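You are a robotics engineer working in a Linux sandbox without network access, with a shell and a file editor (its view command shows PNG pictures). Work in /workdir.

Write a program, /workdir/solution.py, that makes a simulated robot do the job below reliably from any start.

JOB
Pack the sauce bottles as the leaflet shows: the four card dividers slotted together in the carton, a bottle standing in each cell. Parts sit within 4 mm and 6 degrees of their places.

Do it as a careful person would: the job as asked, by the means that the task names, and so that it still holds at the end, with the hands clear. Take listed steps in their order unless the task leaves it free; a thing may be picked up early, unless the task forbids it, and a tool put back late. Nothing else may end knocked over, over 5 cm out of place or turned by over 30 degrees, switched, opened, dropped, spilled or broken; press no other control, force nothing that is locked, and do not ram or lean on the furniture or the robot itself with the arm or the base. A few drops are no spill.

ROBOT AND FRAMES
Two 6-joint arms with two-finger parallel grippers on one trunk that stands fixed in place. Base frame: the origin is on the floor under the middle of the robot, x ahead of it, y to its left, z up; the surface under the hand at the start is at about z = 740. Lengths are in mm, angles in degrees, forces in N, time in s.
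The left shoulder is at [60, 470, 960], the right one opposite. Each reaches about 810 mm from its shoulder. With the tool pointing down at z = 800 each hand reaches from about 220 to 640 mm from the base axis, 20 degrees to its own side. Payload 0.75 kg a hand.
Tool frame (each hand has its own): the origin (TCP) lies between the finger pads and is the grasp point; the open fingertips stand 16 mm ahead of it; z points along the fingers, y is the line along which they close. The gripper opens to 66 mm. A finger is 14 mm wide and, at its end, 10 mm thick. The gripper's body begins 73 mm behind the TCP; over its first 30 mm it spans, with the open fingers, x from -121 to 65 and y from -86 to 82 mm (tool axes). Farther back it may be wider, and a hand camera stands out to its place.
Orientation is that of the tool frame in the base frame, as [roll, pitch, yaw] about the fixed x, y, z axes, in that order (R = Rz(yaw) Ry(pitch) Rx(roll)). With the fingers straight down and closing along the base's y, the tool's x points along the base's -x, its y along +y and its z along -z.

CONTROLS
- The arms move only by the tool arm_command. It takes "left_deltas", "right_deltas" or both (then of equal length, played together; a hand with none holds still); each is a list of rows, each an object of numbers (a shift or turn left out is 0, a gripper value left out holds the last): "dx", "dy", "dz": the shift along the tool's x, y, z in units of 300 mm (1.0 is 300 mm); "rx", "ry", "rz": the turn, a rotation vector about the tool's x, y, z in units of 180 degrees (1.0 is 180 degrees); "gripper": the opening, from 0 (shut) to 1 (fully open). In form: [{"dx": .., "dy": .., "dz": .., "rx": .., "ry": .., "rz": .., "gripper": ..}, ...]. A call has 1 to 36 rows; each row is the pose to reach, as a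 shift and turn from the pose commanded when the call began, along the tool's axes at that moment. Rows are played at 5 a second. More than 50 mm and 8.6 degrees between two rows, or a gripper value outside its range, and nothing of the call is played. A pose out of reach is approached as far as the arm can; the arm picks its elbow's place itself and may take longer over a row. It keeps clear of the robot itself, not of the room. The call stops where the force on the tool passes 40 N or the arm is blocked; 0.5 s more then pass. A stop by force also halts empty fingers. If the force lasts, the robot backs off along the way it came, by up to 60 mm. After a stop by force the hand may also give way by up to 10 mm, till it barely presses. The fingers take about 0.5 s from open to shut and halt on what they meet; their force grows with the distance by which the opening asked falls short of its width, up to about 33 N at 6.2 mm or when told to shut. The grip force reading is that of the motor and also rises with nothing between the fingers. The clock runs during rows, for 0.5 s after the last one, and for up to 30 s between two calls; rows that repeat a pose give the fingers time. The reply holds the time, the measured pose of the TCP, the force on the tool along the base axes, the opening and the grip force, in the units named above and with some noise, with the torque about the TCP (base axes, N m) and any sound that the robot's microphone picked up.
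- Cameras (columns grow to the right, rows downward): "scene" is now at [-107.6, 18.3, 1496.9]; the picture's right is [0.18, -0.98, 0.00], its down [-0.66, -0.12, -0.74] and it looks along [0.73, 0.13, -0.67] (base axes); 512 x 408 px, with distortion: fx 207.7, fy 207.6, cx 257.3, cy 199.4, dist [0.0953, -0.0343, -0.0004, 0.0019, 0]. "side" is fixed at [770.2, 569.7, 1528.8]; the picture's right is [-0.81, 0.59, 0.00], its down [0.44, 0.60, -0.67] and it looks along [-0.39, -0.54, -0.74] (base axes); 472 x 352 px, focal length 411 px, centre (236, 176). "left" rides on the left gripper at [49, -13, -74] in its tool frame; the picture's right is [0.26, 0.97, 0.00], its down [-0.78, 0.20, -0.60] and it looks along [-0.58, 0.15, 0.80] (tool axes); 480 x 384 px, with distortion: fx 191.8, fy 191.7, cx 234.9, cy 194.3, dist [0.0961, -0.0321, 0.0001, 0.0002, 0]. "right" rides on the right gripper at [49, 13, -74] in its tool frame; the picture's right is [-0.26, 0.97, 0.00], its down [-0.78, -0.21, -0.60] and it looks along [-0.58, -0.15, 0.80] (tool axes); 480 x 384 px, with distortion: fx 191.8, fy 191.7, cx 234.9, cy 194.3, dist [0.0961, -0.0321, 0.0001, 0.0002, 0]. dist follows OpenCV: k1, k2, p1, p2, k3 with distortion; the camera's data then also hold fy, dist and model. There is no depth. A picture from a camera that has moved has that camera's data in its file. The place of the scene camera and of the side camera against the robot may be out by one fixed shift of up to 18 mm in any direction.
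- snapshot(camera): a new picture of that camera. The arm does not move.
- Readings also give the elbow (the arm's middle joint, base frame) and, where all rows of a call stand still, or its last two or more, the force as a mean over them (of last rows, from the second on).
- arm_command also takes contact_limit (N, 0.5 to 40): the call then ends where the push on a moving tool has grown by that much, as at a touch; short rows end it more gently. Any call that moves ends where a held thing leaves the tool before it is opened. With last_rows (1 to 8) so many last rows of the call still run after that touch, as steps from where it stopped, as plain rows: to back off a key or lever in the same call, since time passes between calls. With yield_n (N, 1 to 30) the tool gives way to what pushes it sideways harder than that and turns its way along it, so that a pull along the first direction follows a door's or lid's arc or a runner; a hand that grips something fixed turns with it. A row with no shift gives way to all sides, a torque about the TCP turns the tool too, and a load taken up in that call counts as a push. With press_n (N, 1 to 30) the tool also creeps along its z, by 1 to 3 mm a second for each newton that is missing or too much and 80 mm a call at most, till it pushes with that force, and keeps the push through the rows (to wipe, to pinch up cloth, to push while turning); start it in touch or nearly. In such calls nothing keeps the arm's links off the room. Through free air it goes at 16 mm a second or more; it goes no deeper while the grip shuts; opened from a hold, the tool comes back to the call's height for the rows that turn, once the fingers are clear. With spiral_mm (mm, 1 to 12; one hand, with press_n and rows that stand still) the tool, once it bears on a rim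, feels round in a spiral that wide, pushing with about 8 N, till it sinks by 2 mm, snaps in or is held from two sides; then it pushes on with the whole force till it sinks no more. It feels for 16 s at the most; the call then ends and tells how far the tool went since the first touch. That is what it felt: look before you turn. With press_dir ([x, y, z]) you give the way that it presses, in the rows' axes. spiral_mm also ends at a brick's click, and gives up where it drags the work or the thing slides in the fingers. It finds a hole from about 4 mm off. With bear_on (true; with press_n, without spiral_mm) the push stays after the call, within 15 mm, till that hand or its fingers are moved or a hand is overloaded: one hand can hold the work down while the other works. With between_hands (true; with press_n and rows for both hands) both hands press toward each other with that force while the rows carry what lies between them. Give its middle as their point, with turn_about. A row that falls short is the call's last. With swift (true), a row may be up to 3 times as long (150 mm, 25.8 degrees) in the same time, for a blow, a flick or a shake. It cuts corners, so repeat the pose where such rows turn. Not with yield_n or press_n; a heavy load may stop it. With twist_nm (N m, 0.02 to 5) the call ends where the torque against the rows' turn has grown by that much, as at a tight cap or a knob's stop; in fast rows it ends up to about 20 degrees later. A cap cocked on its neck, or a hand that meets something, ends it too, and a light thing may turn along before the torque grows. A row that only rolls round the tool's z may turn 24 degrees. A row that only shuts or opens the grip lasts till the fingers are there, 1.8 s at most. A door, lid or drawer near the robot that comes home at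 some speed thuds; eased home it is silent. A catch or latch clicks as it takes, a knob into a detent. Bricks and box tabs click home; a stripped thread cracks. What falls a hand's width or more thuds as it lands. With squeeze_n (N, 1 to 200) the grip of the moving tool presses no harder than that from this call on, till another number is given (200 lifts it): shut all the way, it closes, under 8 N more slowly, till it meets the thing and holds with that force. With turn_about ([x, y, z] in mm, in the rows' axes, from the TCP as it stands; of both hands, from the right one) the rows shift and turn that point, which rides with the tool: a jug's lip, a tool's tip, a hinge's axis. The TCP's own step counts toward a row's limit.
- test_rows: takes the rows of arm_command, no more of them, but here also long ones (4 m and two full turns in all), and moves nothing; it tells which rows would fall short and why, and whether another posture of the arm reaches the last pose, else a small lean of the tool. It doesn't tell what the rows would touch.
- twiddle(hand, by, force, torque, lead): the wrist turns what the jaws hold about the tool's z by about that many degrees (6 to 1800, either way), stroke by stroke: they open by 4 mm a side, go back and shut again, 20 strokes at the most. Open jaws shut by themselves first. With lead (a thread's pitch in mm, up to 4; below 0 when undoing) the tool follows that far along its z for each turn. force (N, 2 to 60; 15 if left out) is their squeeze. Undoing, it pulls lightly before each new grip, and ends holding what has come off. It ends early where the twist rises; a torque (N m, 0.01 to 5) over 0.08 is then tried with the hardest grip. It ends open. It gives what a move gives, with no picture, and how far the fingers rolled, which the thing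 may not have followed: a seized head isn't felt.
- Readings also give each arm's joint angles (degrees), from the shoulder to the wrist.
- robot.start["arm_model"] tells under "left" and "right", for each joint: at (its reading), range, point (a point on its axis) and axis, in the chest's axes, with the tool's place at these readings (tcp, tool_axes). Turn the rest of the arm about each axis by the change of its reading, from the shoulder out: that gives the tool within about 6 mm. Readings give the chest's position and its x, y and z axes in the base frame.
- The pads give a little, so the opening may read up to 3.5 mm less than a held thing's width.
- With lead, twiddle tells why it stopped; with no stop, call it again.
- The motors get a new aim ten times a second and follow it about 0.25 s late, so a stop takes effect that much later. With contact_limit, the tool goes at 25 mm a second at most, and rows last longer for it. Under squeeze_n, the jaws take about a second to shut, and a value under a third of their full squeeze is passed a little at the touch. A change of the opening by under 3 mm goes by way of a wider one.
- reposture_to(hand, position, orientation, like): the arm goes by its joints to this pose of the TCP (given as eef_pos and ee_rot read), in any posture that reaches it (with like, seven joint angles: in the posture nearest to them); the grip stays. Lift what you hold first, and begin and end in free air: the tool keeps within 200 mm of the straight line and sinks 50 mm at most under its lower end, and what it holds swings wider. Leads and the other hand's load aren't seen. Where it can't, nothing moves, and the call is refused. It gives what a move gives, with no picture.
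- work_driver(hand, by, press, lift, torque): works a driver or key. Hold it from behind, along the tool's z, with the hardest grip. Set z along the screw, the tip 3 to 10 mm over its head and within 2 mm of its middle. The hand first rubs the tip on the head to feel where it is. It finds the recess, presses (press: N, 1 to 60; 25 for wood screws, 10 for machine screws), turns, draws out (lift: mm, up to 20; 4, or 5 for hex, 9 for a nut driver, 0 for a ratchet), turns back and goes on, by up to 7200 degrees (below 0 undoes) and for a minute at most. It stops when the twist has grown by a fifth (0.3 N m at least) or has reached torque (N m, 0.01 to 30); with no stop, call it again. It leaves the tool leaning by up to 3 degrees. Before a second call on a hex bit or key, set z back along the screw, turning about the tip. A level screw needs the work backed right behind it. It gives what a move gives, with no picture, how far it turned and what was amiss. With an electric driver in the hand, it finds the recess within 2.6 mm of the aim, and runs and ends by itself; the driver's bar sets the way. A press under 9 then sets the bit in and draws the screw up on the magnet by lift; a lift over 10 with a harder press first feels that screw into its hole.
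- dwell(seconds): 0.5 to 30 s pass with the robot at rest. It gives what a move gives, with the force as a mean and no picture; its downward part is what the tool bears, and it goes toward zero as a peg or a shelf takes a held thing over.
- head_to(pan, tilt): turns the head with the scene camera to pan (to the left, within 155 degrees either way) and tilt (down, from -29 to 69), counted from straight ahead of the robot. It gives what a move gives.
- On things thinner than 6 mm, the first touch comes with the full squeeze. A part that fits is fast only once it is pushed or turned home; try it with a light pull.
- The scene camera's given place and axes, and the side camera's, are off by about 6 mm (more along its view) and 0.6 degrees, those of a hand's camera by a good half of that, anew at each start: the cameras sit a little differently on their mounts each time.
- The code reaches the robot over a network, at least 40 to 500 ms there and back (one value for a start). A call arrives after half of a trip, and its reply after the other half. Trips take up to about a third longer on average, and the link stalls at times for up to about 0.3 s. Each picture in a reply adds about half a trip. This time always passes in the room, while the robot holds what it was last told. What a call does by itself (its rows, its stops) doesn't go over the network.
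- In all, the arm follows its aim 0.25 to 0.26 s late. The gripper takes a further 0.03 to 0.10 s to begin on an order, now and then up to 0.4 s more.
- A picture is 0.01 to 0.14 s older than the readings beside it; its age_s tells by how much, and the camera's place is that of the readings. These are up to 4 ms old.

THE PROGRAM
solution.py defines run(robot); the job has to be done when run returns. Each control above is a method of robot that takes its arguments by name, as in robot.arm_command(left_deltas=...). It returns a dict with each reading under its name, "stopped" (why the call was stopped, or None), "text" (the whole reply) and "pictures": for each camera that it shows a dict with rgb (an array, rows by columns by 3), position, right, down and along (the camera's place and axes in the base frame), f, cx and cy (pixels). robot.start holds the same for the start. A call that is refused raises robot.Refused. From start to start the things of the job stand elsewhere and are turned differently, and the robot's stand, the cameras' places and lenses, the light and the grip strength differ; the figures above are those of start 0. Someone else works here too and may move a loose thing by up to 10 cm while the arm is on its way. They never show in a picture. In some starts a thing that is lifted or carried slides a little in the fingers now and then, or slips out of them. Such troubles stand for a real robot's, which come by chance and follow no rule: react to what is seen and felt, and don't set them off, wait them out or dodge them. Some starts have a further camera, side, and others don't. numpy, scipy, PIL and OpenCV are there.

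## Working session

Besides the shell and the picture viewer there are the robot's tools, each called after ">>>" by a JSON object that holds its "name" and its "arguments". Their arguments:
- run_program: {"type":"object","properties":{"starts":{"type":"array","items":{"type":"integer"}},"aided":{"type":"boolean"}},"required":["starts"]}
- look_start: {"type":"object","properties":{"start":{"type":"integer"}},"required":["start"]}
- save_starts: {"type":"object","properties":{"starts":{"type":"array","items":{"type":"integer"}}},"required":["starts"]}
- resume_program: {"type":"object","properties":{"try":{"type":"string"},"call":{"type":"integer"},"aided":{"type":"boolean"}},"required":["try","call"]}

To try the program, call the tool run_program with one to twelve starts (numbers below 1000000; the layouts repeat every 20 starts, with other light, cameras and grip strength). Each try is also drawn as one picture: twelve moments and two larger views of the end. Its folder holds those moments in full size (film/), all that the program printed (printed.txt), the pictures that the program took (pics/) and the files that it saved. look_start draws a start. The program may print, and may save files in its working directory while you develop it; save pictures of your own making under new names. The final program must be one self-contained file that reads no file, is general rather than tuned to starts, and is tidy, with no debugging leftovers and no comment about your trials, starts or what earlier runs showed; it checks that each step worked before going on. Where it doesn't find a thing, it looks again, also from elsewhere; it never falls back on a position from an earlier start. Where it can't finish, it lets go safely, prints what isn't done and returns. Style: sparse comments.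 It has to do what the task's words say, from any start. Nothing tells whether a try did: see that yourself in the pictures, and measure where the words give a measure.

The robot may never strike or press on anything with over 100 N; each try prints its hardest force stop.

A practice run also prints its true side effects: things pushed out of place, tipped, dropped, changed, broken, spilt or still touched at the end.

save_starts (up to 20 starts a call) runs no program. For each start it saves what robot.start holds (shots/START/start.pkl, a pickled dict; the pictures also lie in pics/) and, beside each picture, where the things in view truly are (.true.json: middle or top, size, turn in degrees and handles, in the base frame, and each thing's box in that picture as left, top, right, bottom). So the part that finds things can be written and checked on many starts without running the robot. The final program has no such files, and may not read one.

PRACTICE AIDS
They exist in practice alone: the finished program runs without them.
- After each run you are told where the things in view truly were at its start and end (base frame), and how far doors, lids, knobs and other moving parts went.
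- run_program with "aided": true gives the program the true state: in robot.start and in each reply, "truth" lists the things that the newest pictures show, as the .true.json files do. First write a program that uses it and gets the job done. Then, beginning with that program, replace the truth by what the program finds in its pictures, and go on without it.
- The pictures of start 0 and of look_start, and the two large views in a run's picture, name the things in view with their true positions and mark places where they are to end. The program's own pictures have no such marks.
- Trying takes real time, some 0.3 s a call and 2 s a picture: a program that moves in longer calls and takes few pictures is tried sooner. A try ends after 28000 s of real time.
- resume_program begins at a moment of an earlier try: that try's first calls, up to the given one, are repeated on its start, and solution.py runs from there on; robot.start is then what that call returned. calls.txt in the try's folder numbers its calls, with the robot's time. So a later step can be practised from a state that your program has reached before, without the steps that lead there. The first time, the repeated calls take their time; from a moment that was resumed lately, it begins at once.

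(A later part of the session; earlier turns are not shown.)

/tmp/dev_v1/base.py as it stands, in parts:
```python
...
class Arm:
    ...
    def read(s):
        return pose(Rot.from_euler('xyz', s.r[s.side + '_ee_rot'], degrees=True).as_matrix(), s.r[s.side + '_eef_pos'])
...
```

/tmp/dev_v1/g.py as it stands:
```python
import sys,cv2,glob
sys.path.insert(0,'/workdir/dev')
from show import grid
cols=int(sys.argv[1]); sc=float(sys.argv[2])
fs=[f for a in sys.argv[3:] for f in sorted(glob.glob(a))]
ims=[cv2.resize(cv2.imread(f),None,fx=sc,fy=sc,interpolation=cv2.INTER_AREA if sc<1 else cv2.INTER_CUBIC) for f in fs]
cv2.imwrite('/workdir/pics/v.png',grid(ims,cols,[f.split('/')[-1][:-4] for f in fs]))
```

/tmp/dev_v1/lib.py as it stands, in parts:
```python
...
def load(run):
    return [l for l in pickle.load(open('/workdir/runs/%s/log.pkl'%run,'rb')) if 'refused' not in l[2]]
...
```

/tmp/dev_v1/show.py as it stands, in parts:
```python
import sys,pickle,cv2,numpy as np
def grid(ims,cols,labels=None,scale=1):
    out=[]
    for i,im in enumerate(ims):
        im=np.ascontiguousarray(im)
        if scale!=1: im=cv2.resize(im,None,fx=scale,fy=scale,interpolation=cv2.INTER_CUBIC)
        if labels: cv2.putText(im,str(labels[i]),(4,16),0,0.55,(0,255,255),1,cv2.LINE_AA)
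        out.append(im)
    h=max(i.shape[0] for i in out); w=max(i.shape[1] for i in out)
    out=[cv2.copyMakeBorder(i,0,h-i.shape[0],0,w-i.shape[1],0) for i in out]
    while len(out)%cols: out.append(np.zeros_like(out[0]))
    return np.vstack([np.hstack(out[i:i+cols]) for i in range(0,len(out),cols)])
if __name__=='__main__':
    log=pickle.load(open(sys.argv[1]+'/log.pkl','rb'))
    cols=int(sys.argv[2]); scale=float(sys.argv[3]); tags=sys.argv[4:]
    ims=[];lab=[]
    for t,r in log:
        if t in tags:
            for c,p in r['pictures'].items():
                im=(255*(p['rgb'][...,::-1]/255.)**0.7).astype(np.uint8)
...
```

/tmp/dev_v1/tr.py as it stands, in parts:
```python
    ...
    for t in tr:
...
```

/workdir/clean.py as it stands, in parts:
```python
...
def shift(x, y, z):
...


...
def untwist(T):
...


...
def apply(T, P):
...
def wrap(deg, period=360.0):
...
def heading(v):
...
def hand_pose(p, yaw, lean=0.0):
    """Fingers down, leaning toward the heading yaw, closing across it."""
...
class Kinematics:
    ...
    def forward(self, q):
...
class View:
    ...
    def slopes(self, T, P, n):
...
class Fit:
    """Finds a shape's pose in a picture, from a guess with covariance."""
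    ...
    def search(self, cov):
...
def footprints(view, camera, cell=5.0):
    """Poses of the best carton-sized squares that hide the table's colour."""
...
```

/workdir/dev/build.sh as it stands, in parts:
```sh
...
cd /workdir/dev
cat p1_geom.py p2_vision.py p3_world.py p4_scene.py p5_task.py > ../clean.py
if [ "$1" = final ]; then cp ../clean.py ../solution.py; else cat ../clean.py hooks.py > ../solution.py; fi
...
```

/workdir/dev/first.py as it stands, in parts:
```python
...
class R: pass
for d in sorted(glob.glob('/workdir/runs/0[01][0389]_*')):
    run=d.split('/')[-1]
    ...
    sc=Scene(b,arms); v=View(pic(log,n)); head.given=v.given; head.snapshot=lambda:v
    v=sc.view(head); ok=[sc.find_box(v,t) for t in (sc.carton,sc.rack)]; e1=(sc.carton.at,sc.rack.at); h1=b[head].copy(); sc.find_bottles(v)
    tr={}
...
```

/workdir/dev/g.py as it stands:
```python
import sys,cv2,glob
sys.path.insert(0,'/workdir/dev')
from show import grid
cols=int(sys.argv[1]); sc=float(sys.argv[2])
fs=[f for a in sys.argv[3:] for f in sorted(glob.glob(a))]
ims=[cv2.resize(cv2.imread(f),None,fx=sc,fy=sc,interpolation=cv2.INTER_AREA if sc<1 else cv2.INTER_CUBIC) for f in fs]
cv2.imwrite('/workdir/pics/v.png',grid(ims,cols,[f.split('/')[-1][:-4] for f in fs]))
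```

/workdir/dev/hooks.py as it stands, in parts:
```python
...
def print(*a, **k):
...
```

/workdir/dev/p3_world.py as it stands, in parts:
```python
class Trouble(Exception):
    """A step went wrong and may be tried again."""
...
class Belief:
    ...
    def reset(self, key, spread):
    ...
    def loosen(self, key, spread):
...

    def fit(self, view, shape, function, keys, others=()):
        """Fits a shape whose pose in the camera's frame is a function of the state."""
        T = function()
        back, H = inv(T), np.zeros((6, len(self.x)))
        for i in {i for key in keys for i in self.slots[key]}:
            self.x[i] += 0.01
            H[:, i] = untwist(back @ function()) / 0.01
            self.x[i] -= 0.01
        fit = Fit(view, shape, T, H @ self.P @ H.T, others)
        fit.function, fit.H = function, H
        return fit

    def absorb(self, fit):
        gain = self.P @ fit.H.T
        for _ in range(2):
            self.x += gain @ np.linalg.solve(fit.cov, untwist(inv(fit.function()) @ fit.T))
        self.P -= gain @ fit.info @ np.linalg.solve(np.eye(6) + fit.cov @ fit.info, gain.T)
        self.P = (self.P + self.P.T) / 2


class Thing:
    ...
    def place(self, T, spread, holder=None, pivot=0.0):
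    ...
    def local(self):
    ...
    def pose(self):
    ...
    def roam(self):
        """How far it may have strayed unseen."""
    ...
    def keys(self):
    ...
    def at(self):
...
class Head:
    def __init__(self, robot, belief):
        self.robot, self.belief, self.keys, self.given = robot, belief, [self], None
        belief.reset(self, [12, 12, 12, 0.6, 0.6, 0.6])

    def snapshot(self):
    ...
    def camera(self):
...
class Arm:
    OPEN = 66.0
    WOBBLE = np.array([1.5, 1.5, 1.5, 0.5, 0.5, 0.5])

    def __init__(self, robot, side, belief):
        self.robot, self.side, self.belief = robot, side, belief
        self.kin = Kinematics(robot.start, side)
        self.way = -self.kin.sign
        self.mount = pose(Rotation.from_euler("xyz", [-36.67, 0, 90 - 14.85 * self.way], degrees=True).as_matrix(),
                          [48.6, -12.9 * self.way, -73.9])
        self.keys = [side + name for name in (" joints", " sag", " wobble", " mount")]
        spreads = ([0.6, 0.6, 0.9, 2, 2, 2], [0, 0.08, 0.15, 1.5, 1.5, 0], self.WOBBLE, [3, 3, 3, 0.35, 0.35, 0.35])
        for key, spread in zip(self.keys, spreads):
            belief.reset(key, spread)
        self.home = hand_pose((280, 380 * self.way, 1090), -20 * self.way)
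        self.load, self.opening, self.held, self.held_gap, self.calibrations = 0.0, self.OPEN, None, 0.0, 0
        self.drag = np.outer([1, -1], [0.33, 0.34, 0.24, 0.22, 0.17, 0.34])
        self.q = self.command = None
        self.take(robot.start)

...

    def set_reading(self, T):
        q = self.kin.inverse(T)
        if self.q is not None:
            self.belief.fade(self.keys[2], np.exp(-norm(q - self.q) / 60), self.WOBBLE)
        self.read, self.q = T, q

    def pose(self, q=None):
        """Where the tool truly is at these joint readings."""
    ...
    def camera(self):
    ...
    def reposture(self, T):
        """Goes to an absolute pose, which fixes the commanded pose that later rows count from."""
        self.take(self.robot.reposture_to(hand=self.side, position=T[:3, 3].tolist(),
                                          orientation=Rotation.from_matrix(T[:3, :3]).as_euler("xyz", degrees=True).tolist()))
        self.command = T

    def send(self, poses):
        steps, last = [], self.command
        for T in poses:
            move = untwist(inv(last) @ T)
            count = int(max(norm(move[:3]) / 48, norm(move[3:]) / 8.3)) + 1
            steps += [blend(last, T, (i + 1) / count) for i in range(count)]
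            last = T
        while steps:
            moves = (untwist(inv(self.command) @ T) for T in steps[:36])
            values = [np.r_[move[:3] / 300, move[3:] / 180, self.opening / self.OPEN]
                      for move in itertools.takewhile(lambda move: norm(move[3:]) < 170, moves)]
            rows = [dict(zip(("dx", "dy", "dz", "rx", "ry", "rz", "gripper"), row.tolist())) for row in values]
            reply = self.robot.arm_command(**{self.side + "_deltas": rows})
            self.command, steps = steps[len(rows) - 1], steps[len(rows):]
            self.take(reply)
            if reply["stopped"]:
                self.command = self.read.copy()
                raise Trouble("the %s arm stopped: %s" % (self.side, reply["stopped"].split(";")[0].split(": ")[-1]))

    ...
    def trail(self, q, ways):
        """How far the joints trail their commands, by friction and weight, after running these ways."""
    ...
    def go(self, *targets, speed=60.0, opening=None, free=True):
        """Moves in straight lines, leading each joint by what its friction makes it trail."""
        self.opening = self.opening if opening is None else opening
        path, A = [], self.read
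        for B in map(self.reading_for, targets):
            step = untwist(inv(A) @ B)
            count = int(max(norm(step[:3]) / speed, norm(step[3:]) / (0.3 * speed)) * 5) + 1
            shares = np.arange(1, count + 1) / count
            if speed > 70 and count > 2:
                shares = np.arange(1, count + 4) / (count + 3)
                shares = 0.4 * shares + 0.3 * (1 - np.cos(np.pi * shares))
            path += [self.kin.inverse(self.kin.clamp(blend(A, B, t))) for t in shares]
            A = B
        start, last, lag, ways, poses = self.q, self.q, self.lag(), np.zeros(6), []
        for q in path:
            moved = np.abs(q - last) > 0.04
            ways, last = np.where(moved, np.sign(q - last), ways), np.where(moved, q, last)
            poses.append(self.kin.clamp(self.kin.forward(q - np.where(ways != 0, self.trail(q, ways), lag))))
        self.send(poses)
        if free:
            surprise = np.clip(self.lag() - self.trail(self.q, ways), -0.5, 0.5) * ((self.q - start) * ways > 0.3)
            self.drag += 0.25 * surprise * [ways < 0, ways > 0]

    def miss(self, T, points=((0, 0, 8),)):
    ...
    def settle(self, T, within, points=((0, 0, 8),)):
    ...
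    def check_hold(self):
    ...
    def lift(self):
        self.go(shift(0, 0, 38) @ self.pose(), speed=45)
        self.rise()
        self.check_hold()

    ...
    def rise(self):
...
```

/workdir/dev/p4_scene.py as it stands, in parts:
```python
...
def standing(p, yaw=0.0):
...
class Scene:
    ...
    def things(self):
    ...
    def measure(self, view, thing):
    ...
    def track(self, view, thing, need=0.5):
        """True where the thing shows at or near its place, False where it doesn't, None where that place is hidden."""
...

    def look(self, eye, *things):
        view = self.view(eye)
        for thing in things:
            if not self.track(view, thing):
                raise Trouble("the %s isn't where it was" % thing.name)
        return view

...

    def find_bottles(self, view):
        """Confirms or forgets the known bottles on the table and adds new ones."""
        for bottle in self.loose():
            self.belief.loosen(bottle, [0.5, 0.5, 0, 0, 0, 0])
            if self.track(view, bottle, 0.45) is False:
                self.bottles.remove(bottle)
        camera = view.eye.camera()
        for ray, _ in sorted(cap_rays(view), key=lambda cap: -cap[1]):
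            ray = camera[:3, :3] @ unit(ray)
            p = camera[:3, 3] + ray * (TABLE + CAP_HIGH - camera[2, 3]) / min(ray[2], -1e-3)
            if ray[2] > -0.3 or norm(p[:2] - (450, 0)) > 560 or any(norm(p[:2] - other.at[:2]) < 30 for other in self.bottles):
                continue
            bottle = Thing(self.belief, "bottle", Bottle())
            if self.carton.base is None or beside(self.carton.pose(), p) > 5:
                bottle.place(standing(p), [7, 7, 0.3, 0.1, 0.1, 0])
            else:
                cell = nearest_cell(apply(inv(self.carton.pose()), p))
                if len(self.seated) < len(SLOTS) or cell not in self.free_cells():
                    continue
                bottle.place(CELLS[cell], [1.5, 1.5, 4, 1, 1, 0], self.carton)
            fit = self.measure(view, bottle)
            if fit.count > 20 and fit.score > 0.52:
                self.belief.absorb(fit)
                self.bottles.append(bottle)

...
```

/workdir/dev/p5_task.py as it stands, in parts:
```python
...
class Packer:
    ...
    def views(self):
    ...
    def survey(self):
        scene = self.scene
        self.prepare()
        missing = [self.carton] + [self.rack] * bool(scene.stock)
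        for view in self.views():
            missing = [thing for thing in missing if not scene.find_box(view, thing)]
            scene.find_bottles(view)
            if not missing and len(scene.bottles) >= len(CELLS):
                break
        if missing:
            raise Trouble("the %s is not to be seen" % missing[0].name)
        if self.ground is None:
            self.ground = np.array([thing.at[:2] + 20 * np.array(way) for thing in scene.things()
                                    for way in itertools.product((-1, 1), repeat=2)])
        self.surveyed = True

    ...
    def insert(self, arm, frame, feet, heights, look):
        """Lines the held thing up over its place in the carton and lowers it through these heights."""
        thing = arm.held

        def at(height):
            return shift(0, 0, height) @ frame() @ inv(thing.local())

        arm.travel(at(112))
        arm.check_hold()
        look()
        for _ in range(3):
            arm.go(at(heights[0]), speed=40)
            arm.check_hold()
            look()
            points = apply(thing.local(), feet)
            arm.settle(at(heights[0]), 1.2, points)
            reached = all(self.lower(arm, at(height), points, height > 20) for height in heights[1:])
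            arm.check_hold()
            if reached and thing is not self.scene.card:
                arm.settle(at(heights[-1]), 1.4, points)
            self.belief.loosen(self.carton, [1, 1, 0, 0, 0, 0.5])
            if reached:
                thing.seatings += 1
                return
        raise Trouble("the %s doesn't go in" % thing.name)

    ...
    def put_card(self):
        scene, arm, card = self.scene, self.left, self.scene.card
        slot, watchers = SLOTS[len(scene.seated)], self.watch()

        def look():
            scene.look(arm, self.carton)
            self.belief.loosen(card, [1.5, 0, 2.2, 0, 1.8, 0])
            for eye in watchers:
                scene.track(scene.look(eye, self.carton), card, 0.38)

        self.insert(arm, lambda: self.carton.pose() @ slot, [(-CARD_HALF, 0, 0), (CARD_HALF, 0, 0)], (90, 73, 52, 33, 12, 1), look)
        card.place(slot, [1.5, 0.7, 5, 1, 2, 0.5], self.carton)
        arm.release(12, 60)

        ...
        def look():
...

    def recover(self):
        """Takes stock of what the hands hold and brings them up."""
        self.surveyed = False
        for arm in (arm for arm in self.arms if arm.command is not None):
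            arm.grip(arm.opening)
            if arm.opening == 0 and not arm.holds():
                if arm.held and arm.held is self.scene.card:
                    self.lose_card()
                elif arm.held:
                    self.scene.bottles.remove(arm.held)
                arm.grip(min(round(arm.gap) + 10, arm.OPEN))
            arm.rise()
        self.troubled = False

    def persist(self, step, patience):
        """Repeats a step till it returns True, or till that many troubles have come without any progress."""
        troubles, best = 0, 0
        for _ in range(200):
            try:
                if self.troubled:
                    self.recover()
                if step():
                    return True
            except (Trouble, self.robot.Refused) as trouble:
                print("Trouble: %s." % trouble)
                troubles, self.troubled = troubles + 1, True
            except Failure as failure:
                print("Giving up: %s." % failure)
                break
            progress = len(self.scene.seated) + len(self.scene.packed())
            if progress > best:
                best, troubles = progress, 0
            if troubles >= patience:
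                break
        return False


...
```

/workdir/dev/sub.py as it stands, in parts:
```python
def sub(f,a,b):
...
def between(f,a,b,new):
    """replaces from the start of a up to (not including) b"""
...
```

```bash
cd /workdir && cat > dev/rng.py <<'E'
import sys,re,glob
d=glob.glob('/workdir/runs/'+sys.argv[1])[0]; a,b=int(sys.argv[2]),int(sys.argv[3]); skip=sys.argv[4] if len(sys.argv)>4 else None; n=0
for l in open(d+'/dev.txt'):
    m=re.match(r' \[(\d+)\]',l)
    if m: n=int(m[1])
    if a<=n<=b and not (skip and re.search(skip,l)): print(re.sub(r' +',' ',l.rstrip())[:130])
E
python dev/rng.py 013_start6126 273 284; python dev/rng.py 013_start4084 322 345; python dev/tr.py runs/013_start4084 326 331 sauce | cut -c1-10,200-330; python dev/g.py 2 0.8 runs/013_start6126/o274_right.jpg runs/013_start6126/o276_right.jpg
```

```text
 [273] r go [357. 55. 866.] miss [-1.7 -0.7 1.2] 0.6deg gap 20.6 F [ -7. -15. -5.]
 [274] view right
 carton [412. 20. 740.] sc 0.82 n 809 d [ 0.9 -0.7 -0.1 0.1 -0.1 -0.1]
 bottle [355. 55. 868.] sc 0.67 n 101 d [-0.1 0. -5.5 -0. -0. -0. ]
 bottle [355. 55. 868.] sc 0.58 n 103 d [14.4 -0.3 -4.6 -0.2 -9.7 -0. ]
 [275] r go [358. 55. 836.] miss [-0.3 -2.6 -1.8] 0.4deg gap 20.6 F [ 8. 16. -0.]
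 [276] view right
 carton [412. 20. 740.] sc 0.82 n 689 d [-0. 0.4 -0.3 0. 0.1 -0. ]
 bottle [357. 52. 835.] sc 0.62 n 102 d [ 0.2 -0. -0.4 -0. 0.1 -0. ]
 bottle [357. 52. 835.] sc 0.62 n 101 d [ 0.2 -0. -0.7 -0. 0.2 -0. ]
 [277] r go [358. 55. 836.] miss [ 0.5 -1.4 0.6] 0.2deg gap 20.6 F [ -7. -13. -3.]
 [278] r go [358. 55. 836.] miss [ 0.3 -0.9 0.9] 0.2deg gap 20.6 F [ -8. -14. -4.]
 [279] r go [358. 55. 816.] miss [-0.7 -0.4 0.2] 0.3deg gap 20.6 F [0. 1. 3.]
 [280] r go [358. 55. 779.] miss [-1.8 0.4 -0.2] 0.5deg gap 20.6 F [1. 1. 3.]
 [281] r go [358. 55. 756.] miss [-2. 0.9 -0.2] 0.6deg gap 20.6 F [2. 1. 2.]
 [282] r go [358. 55. 746.] miss [-1.4 -0.9 -1.7] 0.3deg gap 20.6 F [ -4. -10. 2.]
 [283] r go [358. 55. 746.] miss [-0.5 0.7 -0.9] 0.1deg gap 20.6 F [ 0. 1. -4.]
 [284] r grip 27 gap 26.7
 [322] r go [605. -83. 891.] miss [ 0.2 -1.1 0.5] 0.4deg gap 41.7 F [-15. -10. -1.]
 [323] view right
 bottle [605. -83. 740.] sc 0.78 n 145 d [ 4.8 2.8 1.1 0.1 -0.2 -0. ]
 [324] r go [608. -82. 859.] miss [ 0.5 -1.2 -1.2] 0.4deg gap 41.7 F [-0. -1. 3.]
 [325] view right
 bottle [608. -82. 740.] sc 0.80 n 158 d [-0.4 -0.6 -0. -0.3 0.3 -0. ]
 [326] r go [608. -82. 831.] miss [ 0.1 -0.6 0.5] 0.3deg gap 41.7 F [2. 1. 3.]
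 [327] r grip 0 gap 21.0
 [328] r go [609. -82. 778.] miss [0.1 0.4 0.1] 0.1deg gap 21.0 F [ 8. 4. -6.]
 [329] r go [612. -80. 867.] miss [ -1.3 -0.3 -13.7] 1.0deg gap 21.0 F [-3. -3. -4.]
== put_bottle ['right'] t=454
 [330] r go [612. -79. 867.] miss [-2.1 -1. -3.5] 0.5deg gap 21.0 F [12. 9. -1.]
 [331] r go [332. -77. 866.] miss [0.4 1. 0.3] 0.4deg gap 21.0 F [ 5. 9. -2.]
 [332] view right
 carton [371. -25. 740.] sc 0.77 n 457 d [-0.5 -4. -1.2 -0.7 0.5 -0.4]
 bottle [332. -75. 867.] sc 0.71 n 103 d [-0.4 0.4 -0. 0.2 0.4 0. ]
 [333] r go [332. -77. 836.] miss [-0.5 -0.3 -0.8] 0.4deg gap 21.0 F [0. 1. 2.]
 [334] view right
 carton [371. -25. 740.] sc 0.84 n 451 d [ 1. -0.8 0.3 -0.1 -0. -0.1]
 bottle [331. -77. 835.] sc 0.71 n 104 d [ 0. 0.1 0. 0.1 -0. 0. ]
 [335] r go [332. -77. 836.] miss [ 0. 0.6 -1. ] 0.1deg gap 21.0 F [-4. -8. -2.]
 [336] r go [332. -77. 816.] miss [-0.9 0.5 -0.6] 0.4deg gap 21.0 F [1. 0. 2.]
 [337] r go [332. -77. 779.] miss [ 0.3 -0.9 -0.7] 0.5deg gap 21.0 F [0. 1. 2.]
 [338] r go [332. -77. 756.] miss [-0.6 -0.8 -2.8] 0.5deg gap 21.0 F [1. 2. 1.]
 [339] r go [332. -77. 746.] miss [-1.1 -0.2 -1.2] 0.4deg gap 21.0 F [2. 2. 2.]
 [340] r grip 27 gap 26.5
 [341] r go [331. -77. 891.] miss [0.1 1.4 1. ] 0.3deg gap 26.5 F [ 1. -1. -5.]
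 [342] view right
 carton [372. -25. 740.] sc 0.86 n 482 d [ 1.2 -1.8 -0.1 -0.3 -0.3 -0.2]
 bottle [332. -77. 744.] sc 0.68 n 73 d [-0.8 1.1 0.6 -0.6 -1. -0. ]
 bottle [332. -77. 744.] sc 0.67 n 72 d [-0.8 0.3 1.8 -1.4 -1.4 -0. ]
== reseat [array([331., -76., 745.])] t=472
== take_bottle ['left', array([331., -76., 745.]), 16] t=472
 [343] r go [ 280. -380. 1082.] miss [0.9 1.1 1.9] 0.8deg gap 26.5 F [-0. 0. -5.]
 [344] l go [331. -76. 896.] miss [ 0.2 0.6 -0.1] 0.2deg gap 29.5 F [-8. 15. -2.]
 [345] view left
 bottle [331. -76. 745.] sc 0.68 n 94 d [-2.6 0.8 -1.1 0.2 0.9 -0. ]
 bottle [331. -76. 745.] sc 0.75 n 94 d [-3.2 -0.7 -1. -0.8 1.3 -0. ]
326 arm_cot0) (45.3 -0.5 z792 y-23 t0)
327 arm_cot0) (45.3 -0.5 z792 y-23 t0)
328 arm_cot0) (45.3 -0.5 z792 y-23 t0)
329 arm_cot0) (45.3 -0.5 z792 y-23 t0)
330 arm_cot0) (45.3 -0.5 z792 y-23 t0)
331 arm_cot0) (-46.4 -0.3 z792 y-8 t0) (45.3 -0.5 z792 y-23 t0)
```

View /workdir/pics/v.png

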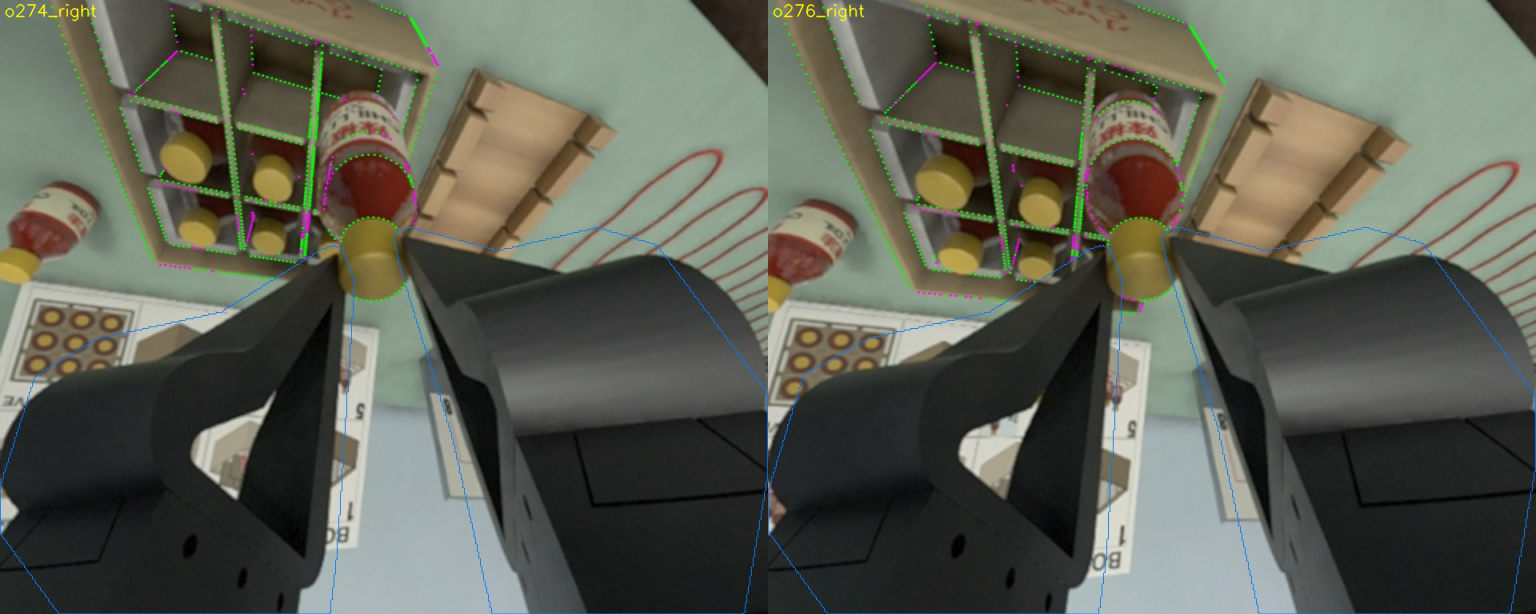

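```bash
cd /workdir
python - <<'E'
import glob,re,numpy as np
for thing in ('rack','carton'):
  for eye in ('left|right','scene'):
    s=[]
    for d in glob.glob('/workdir/runs/0[01][0239]_*/dev.txt'):
        if 'start20/' in d: continue
        for m in re.finditer(r'view (?:%s)\n((?:  .*\n)*)'%eye,open(d).read()):
            v=[float(x) for x,n in re.findall(r'     %s .*? sc ([\d.]+) n +(\d+)'%thing,m[1]) if int(n)>20]
            if v: s.append(max(v))
    print(thing,eye,len(s),np.percentile(s,[0,1,5,25,50,100]).round(2), np.sort(s)[:12])
E
```

```text
rack left|right 255 [0.25 0.67 0.77 0.8  0.82 0.97] [0.25 0.53 0.66 0.68 0.69 0.7  0.73 0.75 0.75 0.76 0.76 0.76]
rack scene 28 [0.73 0.73 0.73 0.76 0.8  0.9 ] [0.73 0.73 0.73 0.73 0.75 0.75 0.75 0.76 0.78 0.78 0.79 0.79]
carton left|right 1416 [0.04 0.72 0.77 0.82 0.85 0.99] [0.04 0.15 0.29 0.32 0.69 0.7  0.7  0.7  0.7  0.71 0.71 0.72]
carton scene 39 [0.6  0.6  0.62 0.7  0.75 0.85] [0.6  0.61 0.62 0.63 0.63 0.64 0.64 0.65 0.66 0.7  0.7  0.71]
```

```bash
cd /workdir && cp -r dev /tmp/dev_v2 && python - <<'E'
exec(open('/workdir/dev/sub.py').read())
between('p3_world.py','    def fit(self, view, shape, function','    def absorb','''    def slopes(self, function, keys):
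        """How a pose that is a function of the state changes with these parts of it."""
        back, H = inv(function()), np.zeros((6, len(self.x)))
        for i in {i for key in keys for i in self.slots[key]}:
            self.x[i] += 0.01
            H[:, i] = untwist(back @ function()) / 0.01
            self.x[i] -= 0.01
        return H

    def tie(self, thing, eye):
        """A thing placed on one camera's word shares that camera's error."""
        i, H = self.slots[thing][:2], self.slopes(lambda: inv(eye.camera()) @ thing.pose(), eye.keys)[:2]
        self.P[i] -= H @ self.P
        self.P[:, i] -= self.P @ H.T

    def fit(self, view, shape, function, keys, others=()):
        """Fits a shape whose pose in the camera's frame is a function of the state."""
        H = self.slopes(function, keys)
        fit = Fit(view, shape, function(), H @ self.P @ H.T, others)
        fit.function, fit.H = function, H
        return fit

''')
sub('p3_world.py','''        belief.reset(self, [12, 12, 12, 0.6, 0.6, 0.6])
''','''        self.forget()

    def forget(self):
        self.belief.reset(self, [12, 12, 12, 0.7, 0.7, 0.7])
''')
between('p3_world.py','        spreads = ([0.6, 0.6, 0.9','    def set_reading','''        belief.reset(self.keys[3], [3, 3, 3, 0.35, 0.35, 0.35])
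        self.forget()
        self.home = hand_pose((280, 380 * self.way, 1090), -20 * self.way)
        self.load, self.opening, self.held, self.held_gap, self.calibrations = 0.0, self.OPEN, None, 0.0, 0
        self.q, self.command, self.in_step = None, None, False
        self.take(robot.start)

    def forget(self):
        for key, spread in zip(self.keys, ([0.6, 0.6, 0.9, 2, 2, 2], [0, 0.08, 0.15, 1.5, 1.5, 0], self.WOBBLE)):
            self.belief.reset(key, spread)
        self.drag = self.DRAG

    def take(self, reply):
        self.gap, self.joints = reply[self.side + "_finger_gap"], reply[self.side + "_joint angles"]
        turn = Rotation.from_euler("xyz", reply[self.side + "_ee_rot"], degrees=True)
        self.set_reading(pose(turn.as_matrix(), reply[self.side + "_eef_pos"]))

''')
sub('p3_world.py','''    WOBBLE = np.array([1.5, 1.5, 1.5, 0.5, 0.5, 0.5])
''','''    WOBBLE = np.array([1.5, 1.5, 1.5, 0.5, 0.5, 0.5])
    DRAG = np.outer([1, -1], [0.33, 0.34, 0.24, 0.22, 0.17, 0.34])
''')
between('p3_world.py','        self.take(self.robot.reposture_to','    def send','''        turn = Rotation.from_matrix(T[:3, :3]).as_euler("xyz", degrees=True)
        self.take(self.robot.reposture_to(hand=self.side, position=T[:3, 3].tolist(), orientation=turn.tolist(), like=list(self.joints)))
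        self.command, self.in_step = T, True

''')
sub('p3_world.py','''                self.command = self.read.copy()
''','''                resting = (self.trail(self.q, np.ones(6)) + self.trail(self.q, -np.ones(6))) / 2
                self.command, self.in_step = self.kin.forward(self.q - resting), False
''')
sub('p3_world.py','''        if free:
''','''        if free and self.in_step:
''')
sub('p3_world.py','''            self.drag += 0.25 * surprise * [ways < 0, ways > 0]
''','''            self.drag = np.clip(self.drag + 0.25 * surprise * [ways < 0, ways > 0], self.DRAG - 0.4, self.DRAG + 0.4)
''')
sub('p3_world.py','''speed=45)
        self.rise()''','''speed=45)
        self.check_hold()
        self.rise()''')

between('p4_scene.py','    def look(self, eye','    def find_bottles','''    def look(self, eye, thing):
        view = self.view(eye)
        if not (self.find_box(view, thing, 0.62) if thing is self.rack else self.track(view, thing)):
            raise Trouble("the %s isn't where it was" % thing.name)
        return view

    def find_box(self, view, thing, need=0.55):
        """Looks for the carton or the rack at its last place, then all over the table."""
        last = None if thing.base is None else thing.pose()
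        if last is not None and self.track(view, thing, need):
            return True
        period = 90 if thing is self.carton else 180
        usual = thing.yaw if last is not None else 0 if thing is self.carton else -50
        seeds = [standing(T[:3, 3], usual + wrap(heading(T[:3, 0]) + turn - usual, period))
                 for T in footprints(view, view.eye.camera()) for turn in range(0, period, 90)]
        if last is not None:
            seeds += [last @ shift(x, y, 0) for x, y in sorted(itertools.product(range(-90, 91, 45), repeat=2), key=norm)]
        best, best_score = last, need
        for T in seeds:
            self.propose(view, thing, T, self.FRESH)
            fit = self.measure(view, thing)
            if fit.count > 40 and fit.score > best_score:
                best, best_score = T, fit.score
            if best_score > 0.7:
                break
        if best is None:
            thing.base = None
            return False
        self.propose(view, thing, best, self.FRESH)
        return bool(self.track(view, thing, need))

    def propose(self, view, thing, T, spread):
        thing.place(T, spread)
        self.belief.tie(thing, view.eye)

    def forget(self):
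        """Drops what was measured, but not what is where."""
        self.bottles = [bottle for bottle in self.bottles if bottle.holder]
        for thing in self.things():
            thing.place(thing.local(), thing.roam() if thing.holder else self.FRESH, thing.holder, -thing.pivot[2, 3])

''')
sub('p4_scene.py','bottle.place(standing(p), [7, 7, 0.3, 0.1, 0.1, 0])','self.propose(view, bottle, standing(p), [7, 7, 0.3, 0.1, 0.1, 0])')
sub('p5_task.py','''        for view in self.views():
''','''        for thing in scene.things():
            self.belief.loosen(thing, [0 if thing.holder else 1] * 2 + [0] * 4)
        for view in self.views():
''')
sub('p4_scene.py','''            self.belief.loosen(bottle, [0.5, 0.5, 0, 0, 0, 0])
''','')
sub('p5_task.py','''        look()
        for _ in range(3):
''','''        look()
        arm.settle(at(112), 3.0, apply(thing.local(), feet))
        for _ in range(3):
''')
between('p5_task.py','''            scene.look(arm, self.carton)
            self.belief.loosen(card''','        self.insert(arm, lambda: self.carton.pose() @ slot','''            seen = scene.track(scene.view(arm), self.carton)
            self.belief.loosen(card, [1.5, 0, 2.2, 0, 1.8, 0])
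            for eye in watchers:
                seen = scene.track(scene.look(eye, self.carton), card, 0.38) or seen
            if not seen:
                raise Trouble("the carton isn't where it was")

''')
sub('p5_task.py','''            arm.rise()
        self.troubled = False
''','''            arm.rise()
            if not arm.in_step:
                arm.reposture(arm.command)
        if afresh:
            for part in [self.head, self.scene] + self.arms:
                part.forget()
        self.troubled = False
''')
sub('p5_task.py','''    def recover(self):
        """Takes stock of what the hands hold and brings them up."""''','''    def recover(self, afresh):
        """Takes stock of what the hands hold and brings them up; afresh, it distrusts all it has measured."""''')
sub('p5_task.py','self.recover()','self.recover(troubles % 3 == 0)')
E
grep -n "look(" dev/p5_task.py | head -30; dev/build.sh; python - <<'E'
s=open('/workdir/dev/first.py').read().replace("0[01][0389]_*","013_*").replace("    v=sc.view(head); ok=","    v=sc.view(head); ok=").replace("; e1=(sc.carton.at,sc.rack.at)","\n    if not all(ok): print(run,ok); continue\n    e1=(sc.carton.at,sc.rack.at)")
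exec(s)
E
```

```text
81:        look()
83:        look()
109:        look()
114:            look()
149:            view = scene.look(arm, self.rack)
166:        self.close_in(arm, at, 28, lambda: self.scene.look(arm, support))
186:        def look():
190:                seen = scene.track(scene.look(eye, self.carton), card, 0.38) or seen
201:        seen = [scene.track(scene.look(eye, self.carton), card, 0.42) for eye in self.watch() or [self.left]]
279:        def look():
280:            scene.find_bottles(scene.look(arm, self.carton))
293:        scene.look(arm, self.carton)
311:        self.close_in(arm, at, opening, lambda: self.scene.look(arm, bottle))
351:        scene.look(arm, thing)
399:        def look():
401:            scene.track(scene.look(arm, self.carton), bottle)
410:        scene.track(scene.look(arm, self.carton), bottle, 0.42)
428:            view = scene.look(arm, self.carton)
1651 solution.py
013_start1021  carton [-8. -6.] rack [-9. -5.] pre [-9. -7.] sd [15. 13.  1.] head [ 0.  -4.3 -5.5 -0.3 -0.3  0.2] ['0.75', '0.80', '0.86']
013_start20    carton [-34.  -0.] rack [-37.  -3.] pre [-35.  -3.] sd [14. 15.  1.] head [ 0.   2.5  3.2 -0.5  0.1 -0. ] ['0.51', '0.57', '0.56']
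013_start2042  carton [ 3. -0.] rack [3. 0.] pre [6. 0.] sd [14. 14.  1.] head [-0.  -1.3 -1.7 -0.6 -0.3  0.3] ['0.78', '0.83', '0.80']
013_start3063  carton [-3. -9.] rack [ -4. -11.] pre [ -0. -11.] sd [14. 14.  1.] head [-0.  -0.7 -1.  -0.8  0.3 -0.2] ['0.77', '0.82', '0.79']
013_start36    carton [-9.  5.] rack [-10.   5.] pre [-8.  6.] sd [14. 13.  1.] head [ 0.  -3.7 -4.7 -0.3  0.1 -0. ] ['0.86', '0.81', '0.80']
013_start4084  carton [-8. -9.] rack [-9. -9.] pre [ -9. -10.] sd [14. 13.  1.] head [ 0.  -4.1 -5.2  0.  -0.1  0.1] ['0.81', '0.84', '0.79']
013_start5105  carton [22.  7.] rack [19.  5.] pre [21.  6.] sd [14. 15.  1.] head [ 0.  -5.1 -6.5 -0.2  0.2 -0. ] ['0.77', '0.80', '0.80']
013_start56 [False, False]
013_start6126  carton [-9.  1.] rack [-10.   1.] pre [-9.  1.] sd [14. 13.  1.] head [ 0.  -1.6 -2.  -0.3  0.3 -0.1] ['0.90', '0.81', '0.78']
013_start7147  carton [ 6. 18.] rack [ 2. 18.] pre [ 5. 20.] sd [15. 13.  1.] head [-0.  -2.1 -2.7 -0.7  0.3 -0.3] ['0.52', '0.50', '0.73']
```

```bash
cd /workdir && python dev/rng.py 013_start56 0 12 bottle | head -40; python dev/rng.py 013_start7147 5 12 bottle | head -30;  python dev/g.py 3 0.6 runs/013_start56/o00*.jpg runs/013_start7147/o00[68]*.jpg
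```

```text
== survey [] t=0
 mount left 1 [ 0.85 -0.58 -1.66 -0.02 0.23 -0.17]
 mount right 1 [ 3.84 -0.46 -1.19 0.04 0.25 0.25]
 [4] view scene
 [5] r go [ 332. -258. 1027.] miss [ 0.4 -0.6 -0.9] 0.3deg gap 66.1 F [1. 1. 4.]
 mount right 2 [ 3.54 -0.34 -1.34 0.03 0.41 0.17]
 [6] view right
 carton [685. -25. 740.] sc 0.32 n 732 d [-36.1 -49.2 -60.2 -2.8 5.3 -10.7]
 carton [695. 90. 740.] sc 0.15 n 436 d [-73.1 34.6 -34.4 0.8 4.7 0.8]
 carton [755. 185. 740.] sc 0.08 n 282 d [-109.9 -8.1 -13.2 -1.1 2. -1.3]
 carton [ 615. -110. 740.] sc 0.31 n 703 d [ 22.5 31.2 -52.1 -3.9 3.8 11.7]
 rack [685. -25. 740.] sc 0.12 n 1087 d [ 12.6 -80.3 -14.6 -3. 0.2 4.9]
 rack [685. -25. 740.] sc 0.19 n 477 d [-25.1 -42.6 -23.4 -2.5 -0.1 12.3]
 rack [695. 90. 740.] sc 0.18 n 644 d [-24.6 -51.2 -31.3 -1.5 2.4 2.9]
 rack [695. 90. 740.] sc 0.25 n 501 d [ 20.8 -23.1 -39.9 -4. -0.8 -7.1]
 rack [755. 185. 740.] sc 0.11 n 306 d [-16. -39.4 -44.7 -3.4 0.5 -0.2]
 rack [755. 185. 740.] sc 0.06 n 552 d [ 1.4 -77.7 -3.9 -1.5 -0.3 5.1]
 rack [ 615. -110. 740.] sc 0.19 n 667 d [ 14.3 27.2 -15.1 -2.5 -0.4 6.9]
 rack [ 615. -110. 740.] sc 0.22 n 747 d [-28.4 11.1 1.9 1. -0.2 -13.2]
 [7] r go [ 280. -380. 1082.] miss [ 0.2 -0.4 -2.8] 0.5deg gap 66.1 F [-0. 1. -4.]
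 [8] l go [ 355. 211. 1027.] miss [ 0. 2.1 -2.2] 0.5deg gap 65.9 F [-5. 5. -3.]
 mount left 2 [ 0.73 -0.62 -1.6 -0.02 0.28 -0.18]
 [9] view left
 carton [445. 90. 740.] sc 0.85 n 774 d [ 5.7 -6.5 0.8 1. -3.4 1.2]
 carton [445. 90. 740.] sc 0.85 n 774 d [ 5.7 -6.5 0.8 1. -3.4 1.2]
 rack [420. 85. 740.] sc 0.11 n 712 d [-50.7 -12.4 0.2 -0. 0.1 4.6]
 rack [420. 85. 740.] sc 0.10 n 658 d [-10.5 26.2 -0.2 0. -0. 3. ]
 rack [350. 280. 740.] sc 0.08 n 634 d [ 4.2 2.1 0.6 0.2 -0. -3.1]
 rack [350. 280. 740.] sc 0.66 n 556 d [-0.6 -4.8 3.2 -0.1 0.7 -2.5]
 rack [ 755. -100. 740.] sc 0.14 n 950 d [ -2.5 -56. 0.6 -0.1 -0.1 -7. ]
 rack [ 755. -100. 740.] sc 0.20 n 380 d [63.5 17.3 1.2 0.2 -0.2 -0.6]
 rack [690. -10. 740.] sc 0.14 n 631 d [-45.9 -6. -0.4 0.1 0.1 -4. ]
 rack [690. -10. 740.] sc 0.13 n 458 d [ 20.9 -47.3 0.2 -0. -0.1 2.4]
 rack [350. 280. 740.] sc 0.66 n 556 d [-0.6 -4.8 3.2 -0.1 0.7 -2.5]
 rack [350. 280. 740.] sc 0.66 n 556 d [-0.6 -4.9 3.3 -0.1 0.7 -2.5]
 [10] l go [352. 295. 933.] miss [-2.5 -0.1 -0.2] 0.2deg gap 65.9 F [-0. -1. 3.]
 mount left 2 [ 0.8 -0.62 -1.61 -0.03 0.24 -0.19]
 [11] view left
 rack [344. 281. 740.] sc 0.77 n 705 d [-0.2 -1. 0.6 -0.1 0.1 -0.3]
 slots [0, 1]
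 [5] l go [437. 287. 933.] miss [-1.1 0.8 -2.4] 0.2deg gap 66.0 F [-7. 2. -0.]
 mount left 2 [3.3 0.14 0.23 0.01 0.31 0.1 ]
 [6] view left
 rack [439. 270. 740.] sc 0.52 n 732 d [ 17.8 -13.3 4.4 -1.3 -2.4 1.3]
 rack [439. 270. 740.] sc 0.53 n 737 d [ 17.9 -13.2 4.4 -1.2 -2.2 1.3]
 slots None
 carton [465. 74. 740.] sc 0.48 n 367 d [ 0.6 -0.4 2.6 -0.7 -0.1 0.5]
 carton [465. 74. 740.] sc 0.80 n 342 d [ 4.1 -12.6 -1.7 0.3 0.1 0.3]
 [7] l go [442. 273. 907.] miss [-1.9 0.4 -0.5] 0.4deg gap 66.0 F [1. 1. 4.]
 mount left 3 [3.3 0.17 0.21 0.03 0.31 0.1 ]
 [8] view left
 rack [437. 269. 740.] sc 0.50 n 656 d [-0.1 0.1 0. 0.1 -0.1 0. ]
 rack [437. 269. 740.] sc 0.68 n 711 d [14.3 0.1 0.2 0.1 -0.2 0. ]
 slots [0, 1]
 carton [468. 61. 740.] sc 0.73 n 337 d [ 0.3 0.4 -1.1 0.2 0.1 -0.2]
== take_card [] t=13
 [9] l go [382. 226. 877.] miss [-0.2 1.4 0.1] 0.4deg gap 27.8 F [ 7. -4. -3.]
 [10] view left
 rack [442. 256. 740.] sc 0.73 n 620 d [ 0.6 0.2 0.6 0. -0.2 0. ]
 [11] l go [382. 226. 844.] miss [-0.5 -0.5 -0.2] 0.3deg gap 27.8 F [ 2. -0. 4.]
 [12] view left
 rack [442. 256. 740.] sc 0.77 n 449 d [-0.2 0.2 0.1 0. -0. 0. ]
```

View /workdir/pics/v.png

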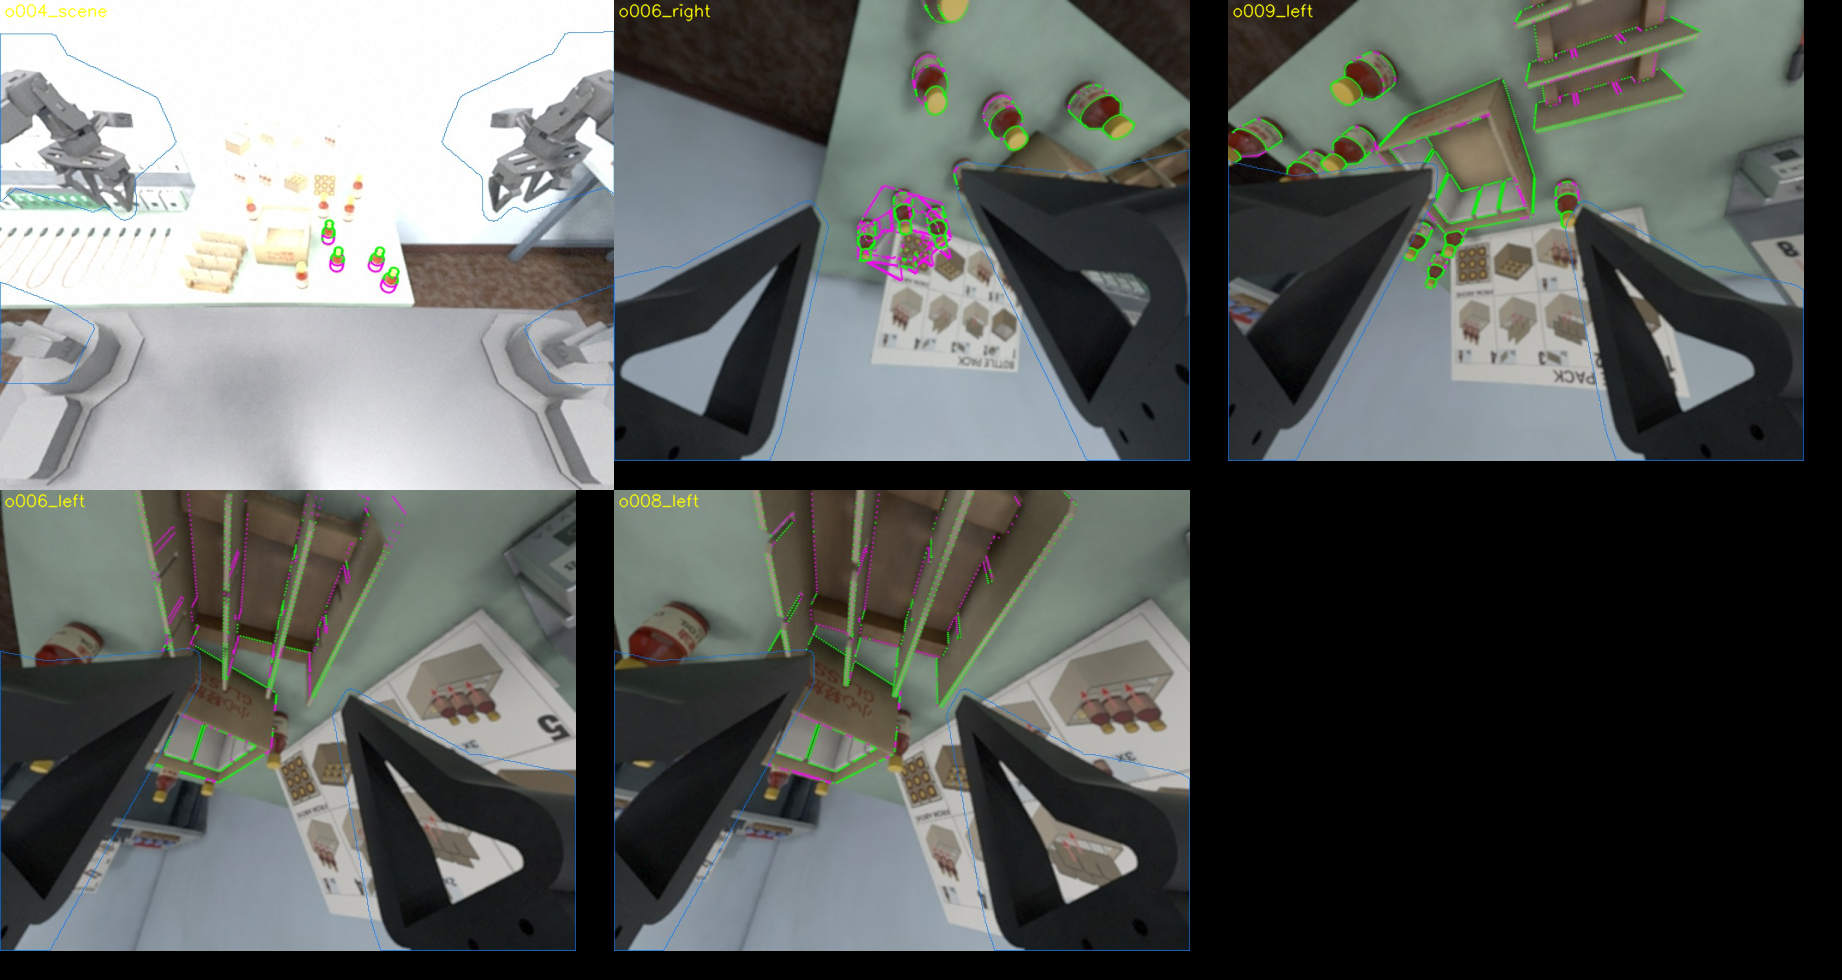

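```bash
cd /workdir && cat > dev/expo.py <<'E'
exec(open('/workdir/dev/lib.py').read())
import glob
for d in sorted(glob.glob('/workdir/runs/'+sys.argv[1])):
    run=d.split('/')[-1]
    try: log=load(run)
    except Exception: continue
    st={}
    for n,(name,kw,r) in enumerate(log):
        for c,p in (r.get('pictures') or {}).items():
            if c!='side': g=p['rgb'][::4,::4]; st.setdefault(c,[]).append((n,(g.min(2)>245).mean(),np.percentile(g.mean(2),75)))
    print('%-14s'%run,' | '.join('%s sat %.2f..%.2f p75 %d..%d'%(c[0],*np.percentile([v[1] for v in s],[0,100]),*np.percentile([v[2] for v in s],[0,100])) for c,s in sorted(st.items())))
E
python dev/expo.py '0[01][039]_*'
```

```text
009_start0     l sat 0.00..0.00 p75 68..103 | r sat 0.00..0.00 p75 74..117 | s sat 0.00..0.00 p75 118..129
009_start1     l sat 0.00..0.00 p75 70..105 | r sat 0.00..0.00 p75 69..134 | s sat 0.00..0.00 p75 102..103
009_start2     l sat 0.00..0.00 p75 84..131 | r sat 0.00..0.00 p75 73..131 | s sat 0.00..0.00 p75 114..121
009_start4     l sat 0.00..0.00 p75 61..104 | r sat 0.00..0.00 p75 47..107 | s sat 0.00..0.00 p75 119..128
009_start5     l sat 0.00..0.00 p75 87..137 | r sat 0.00..0.00 p75 89..131 | s sat 0.00..0.00 p75 105..113
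009_start7     l sat 0.00..0.00 p75 74..126 | r sat 0.00..0.00 p75 80..141 | s sat 0.00..0.00 p75 123..137
009_start8     l sat 0.00..0.00 p75 63..125 | r sat 0.00..0.00 p75 92..154 | s sat 0.00..0.00 p75 114..125
009_start9     l sat 0.00..0.00 p75 77..131 | r sat 0.00..0.00 p75 85..152 | s sat 0.00..0.00 p75 124..125
010_start10    l sat 0.00..0.00 p75 54..100 | r sat 0.00..0.00 p75 42..124 | s sat 0.00..0.00 p75 117..119
010_start11    l sat 0.00..0.00 p75 81..124 | r sat 0.00..0.00 p75 55..137 | s sat 0.00..0.00 p75 122..133
010_start12    l sat 0.00..0.00 p75 56..115 | r sat 0.00..0.00 p75 66..138 | s sat 0.00..0.00 p75 115..122
010_start13    l sat 0.00..0.00 p75 69..108 | r sat 0.00..0.00 p75 80..138 | s sat 0.00..0.00 p75 128..132
010_start14    l sat 0.00..0.00 p75 69..100 | r sat 0.00..0.00 p75 72..117 | s sat 0.00..0.00 p75 104..111
010_start15    l sat 0.00..0.00 p75 82..131 | r sat 0.00..0.00 p75 70..153 | s sat 0.00..0.00 p75 134..143
010_start16    l sat 0.00..0.00 p75 58..113 | r sat 0.00..0.00 p75 59..137 | s sat 0.00..0.00 p75 102..123
010_start17    l sat 0.00..0.00 p75 60..93 | r sat 0.00..0.00 p75 59..134 | s sat 0.00..0.00 p75 123..130
010_start18    l sat 0.00..0.00 p75 66..103 | r sat 0.00..0.04 p75 61..184 | s sat 0.00..0.00 p75 109..115
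010_start19    l sat 0.00..0.00 p75 46..100 | r sat 0.00..0.00 p75 51..147 | s sat 0.00..0.00 p75 124..126
013_start1021  l sat 0.00..0.00 p75 71..138 | r sat 0.00..0.00 p75 74..147 | s sat 0.00..0.00 p75 120..132
013_start20    l sat 0.00..0.00 p75 71..95 | r sat 0.00..0.00 p75 89..98 | s sat 0.00..0.00 p75 91..110
013_start2042  l sat 0.00..0.00 p75 55..110 | r sat 0.00..0.00 p75 77..159 | s sat 0.00..0.00 p75 100..108
013_start3063  l sat 0.00..0.00 p75 74..121 | r sat 0.00..0.00 p75 68..135 | s sat 0.00..0.00 p75 115..121
013_start36    l sat 0.00..0.00 p75 54..111 | r sat 0.00..0.00 p75 67..124 | s sat 0.00..0.00 p75 135..138
013_start4084  l sat 0.00..0.00 p75 49..112 | r sat 0.00..0.00 p75 61..136 | s sat 0.00..0.00 p75 118..121
013_start5105  l sat 0.00..0.00 p75 71..119 | r sat 0.00..0.00 p75 94..136 | s sat 0.00..0.00 p75 76..94
013_start56    l sat 0.00..0.00 p75 52..104 | r sat 0.00..0.00 p75 72..133 | s sat 0.38..0.44 p75 254..254
013_start6126  l sat 0.00..0.00 p75 71..110 | r sat 0.00..0.00 p75 78..126 | s sat 0.00..0.00 p75 105..110
013_start7147  l sat 0.00..0.00 p75 74..103 | r sat 0.00..0.00 p75 80..149 | s sat 0.00..0.00 p75 111..126
```

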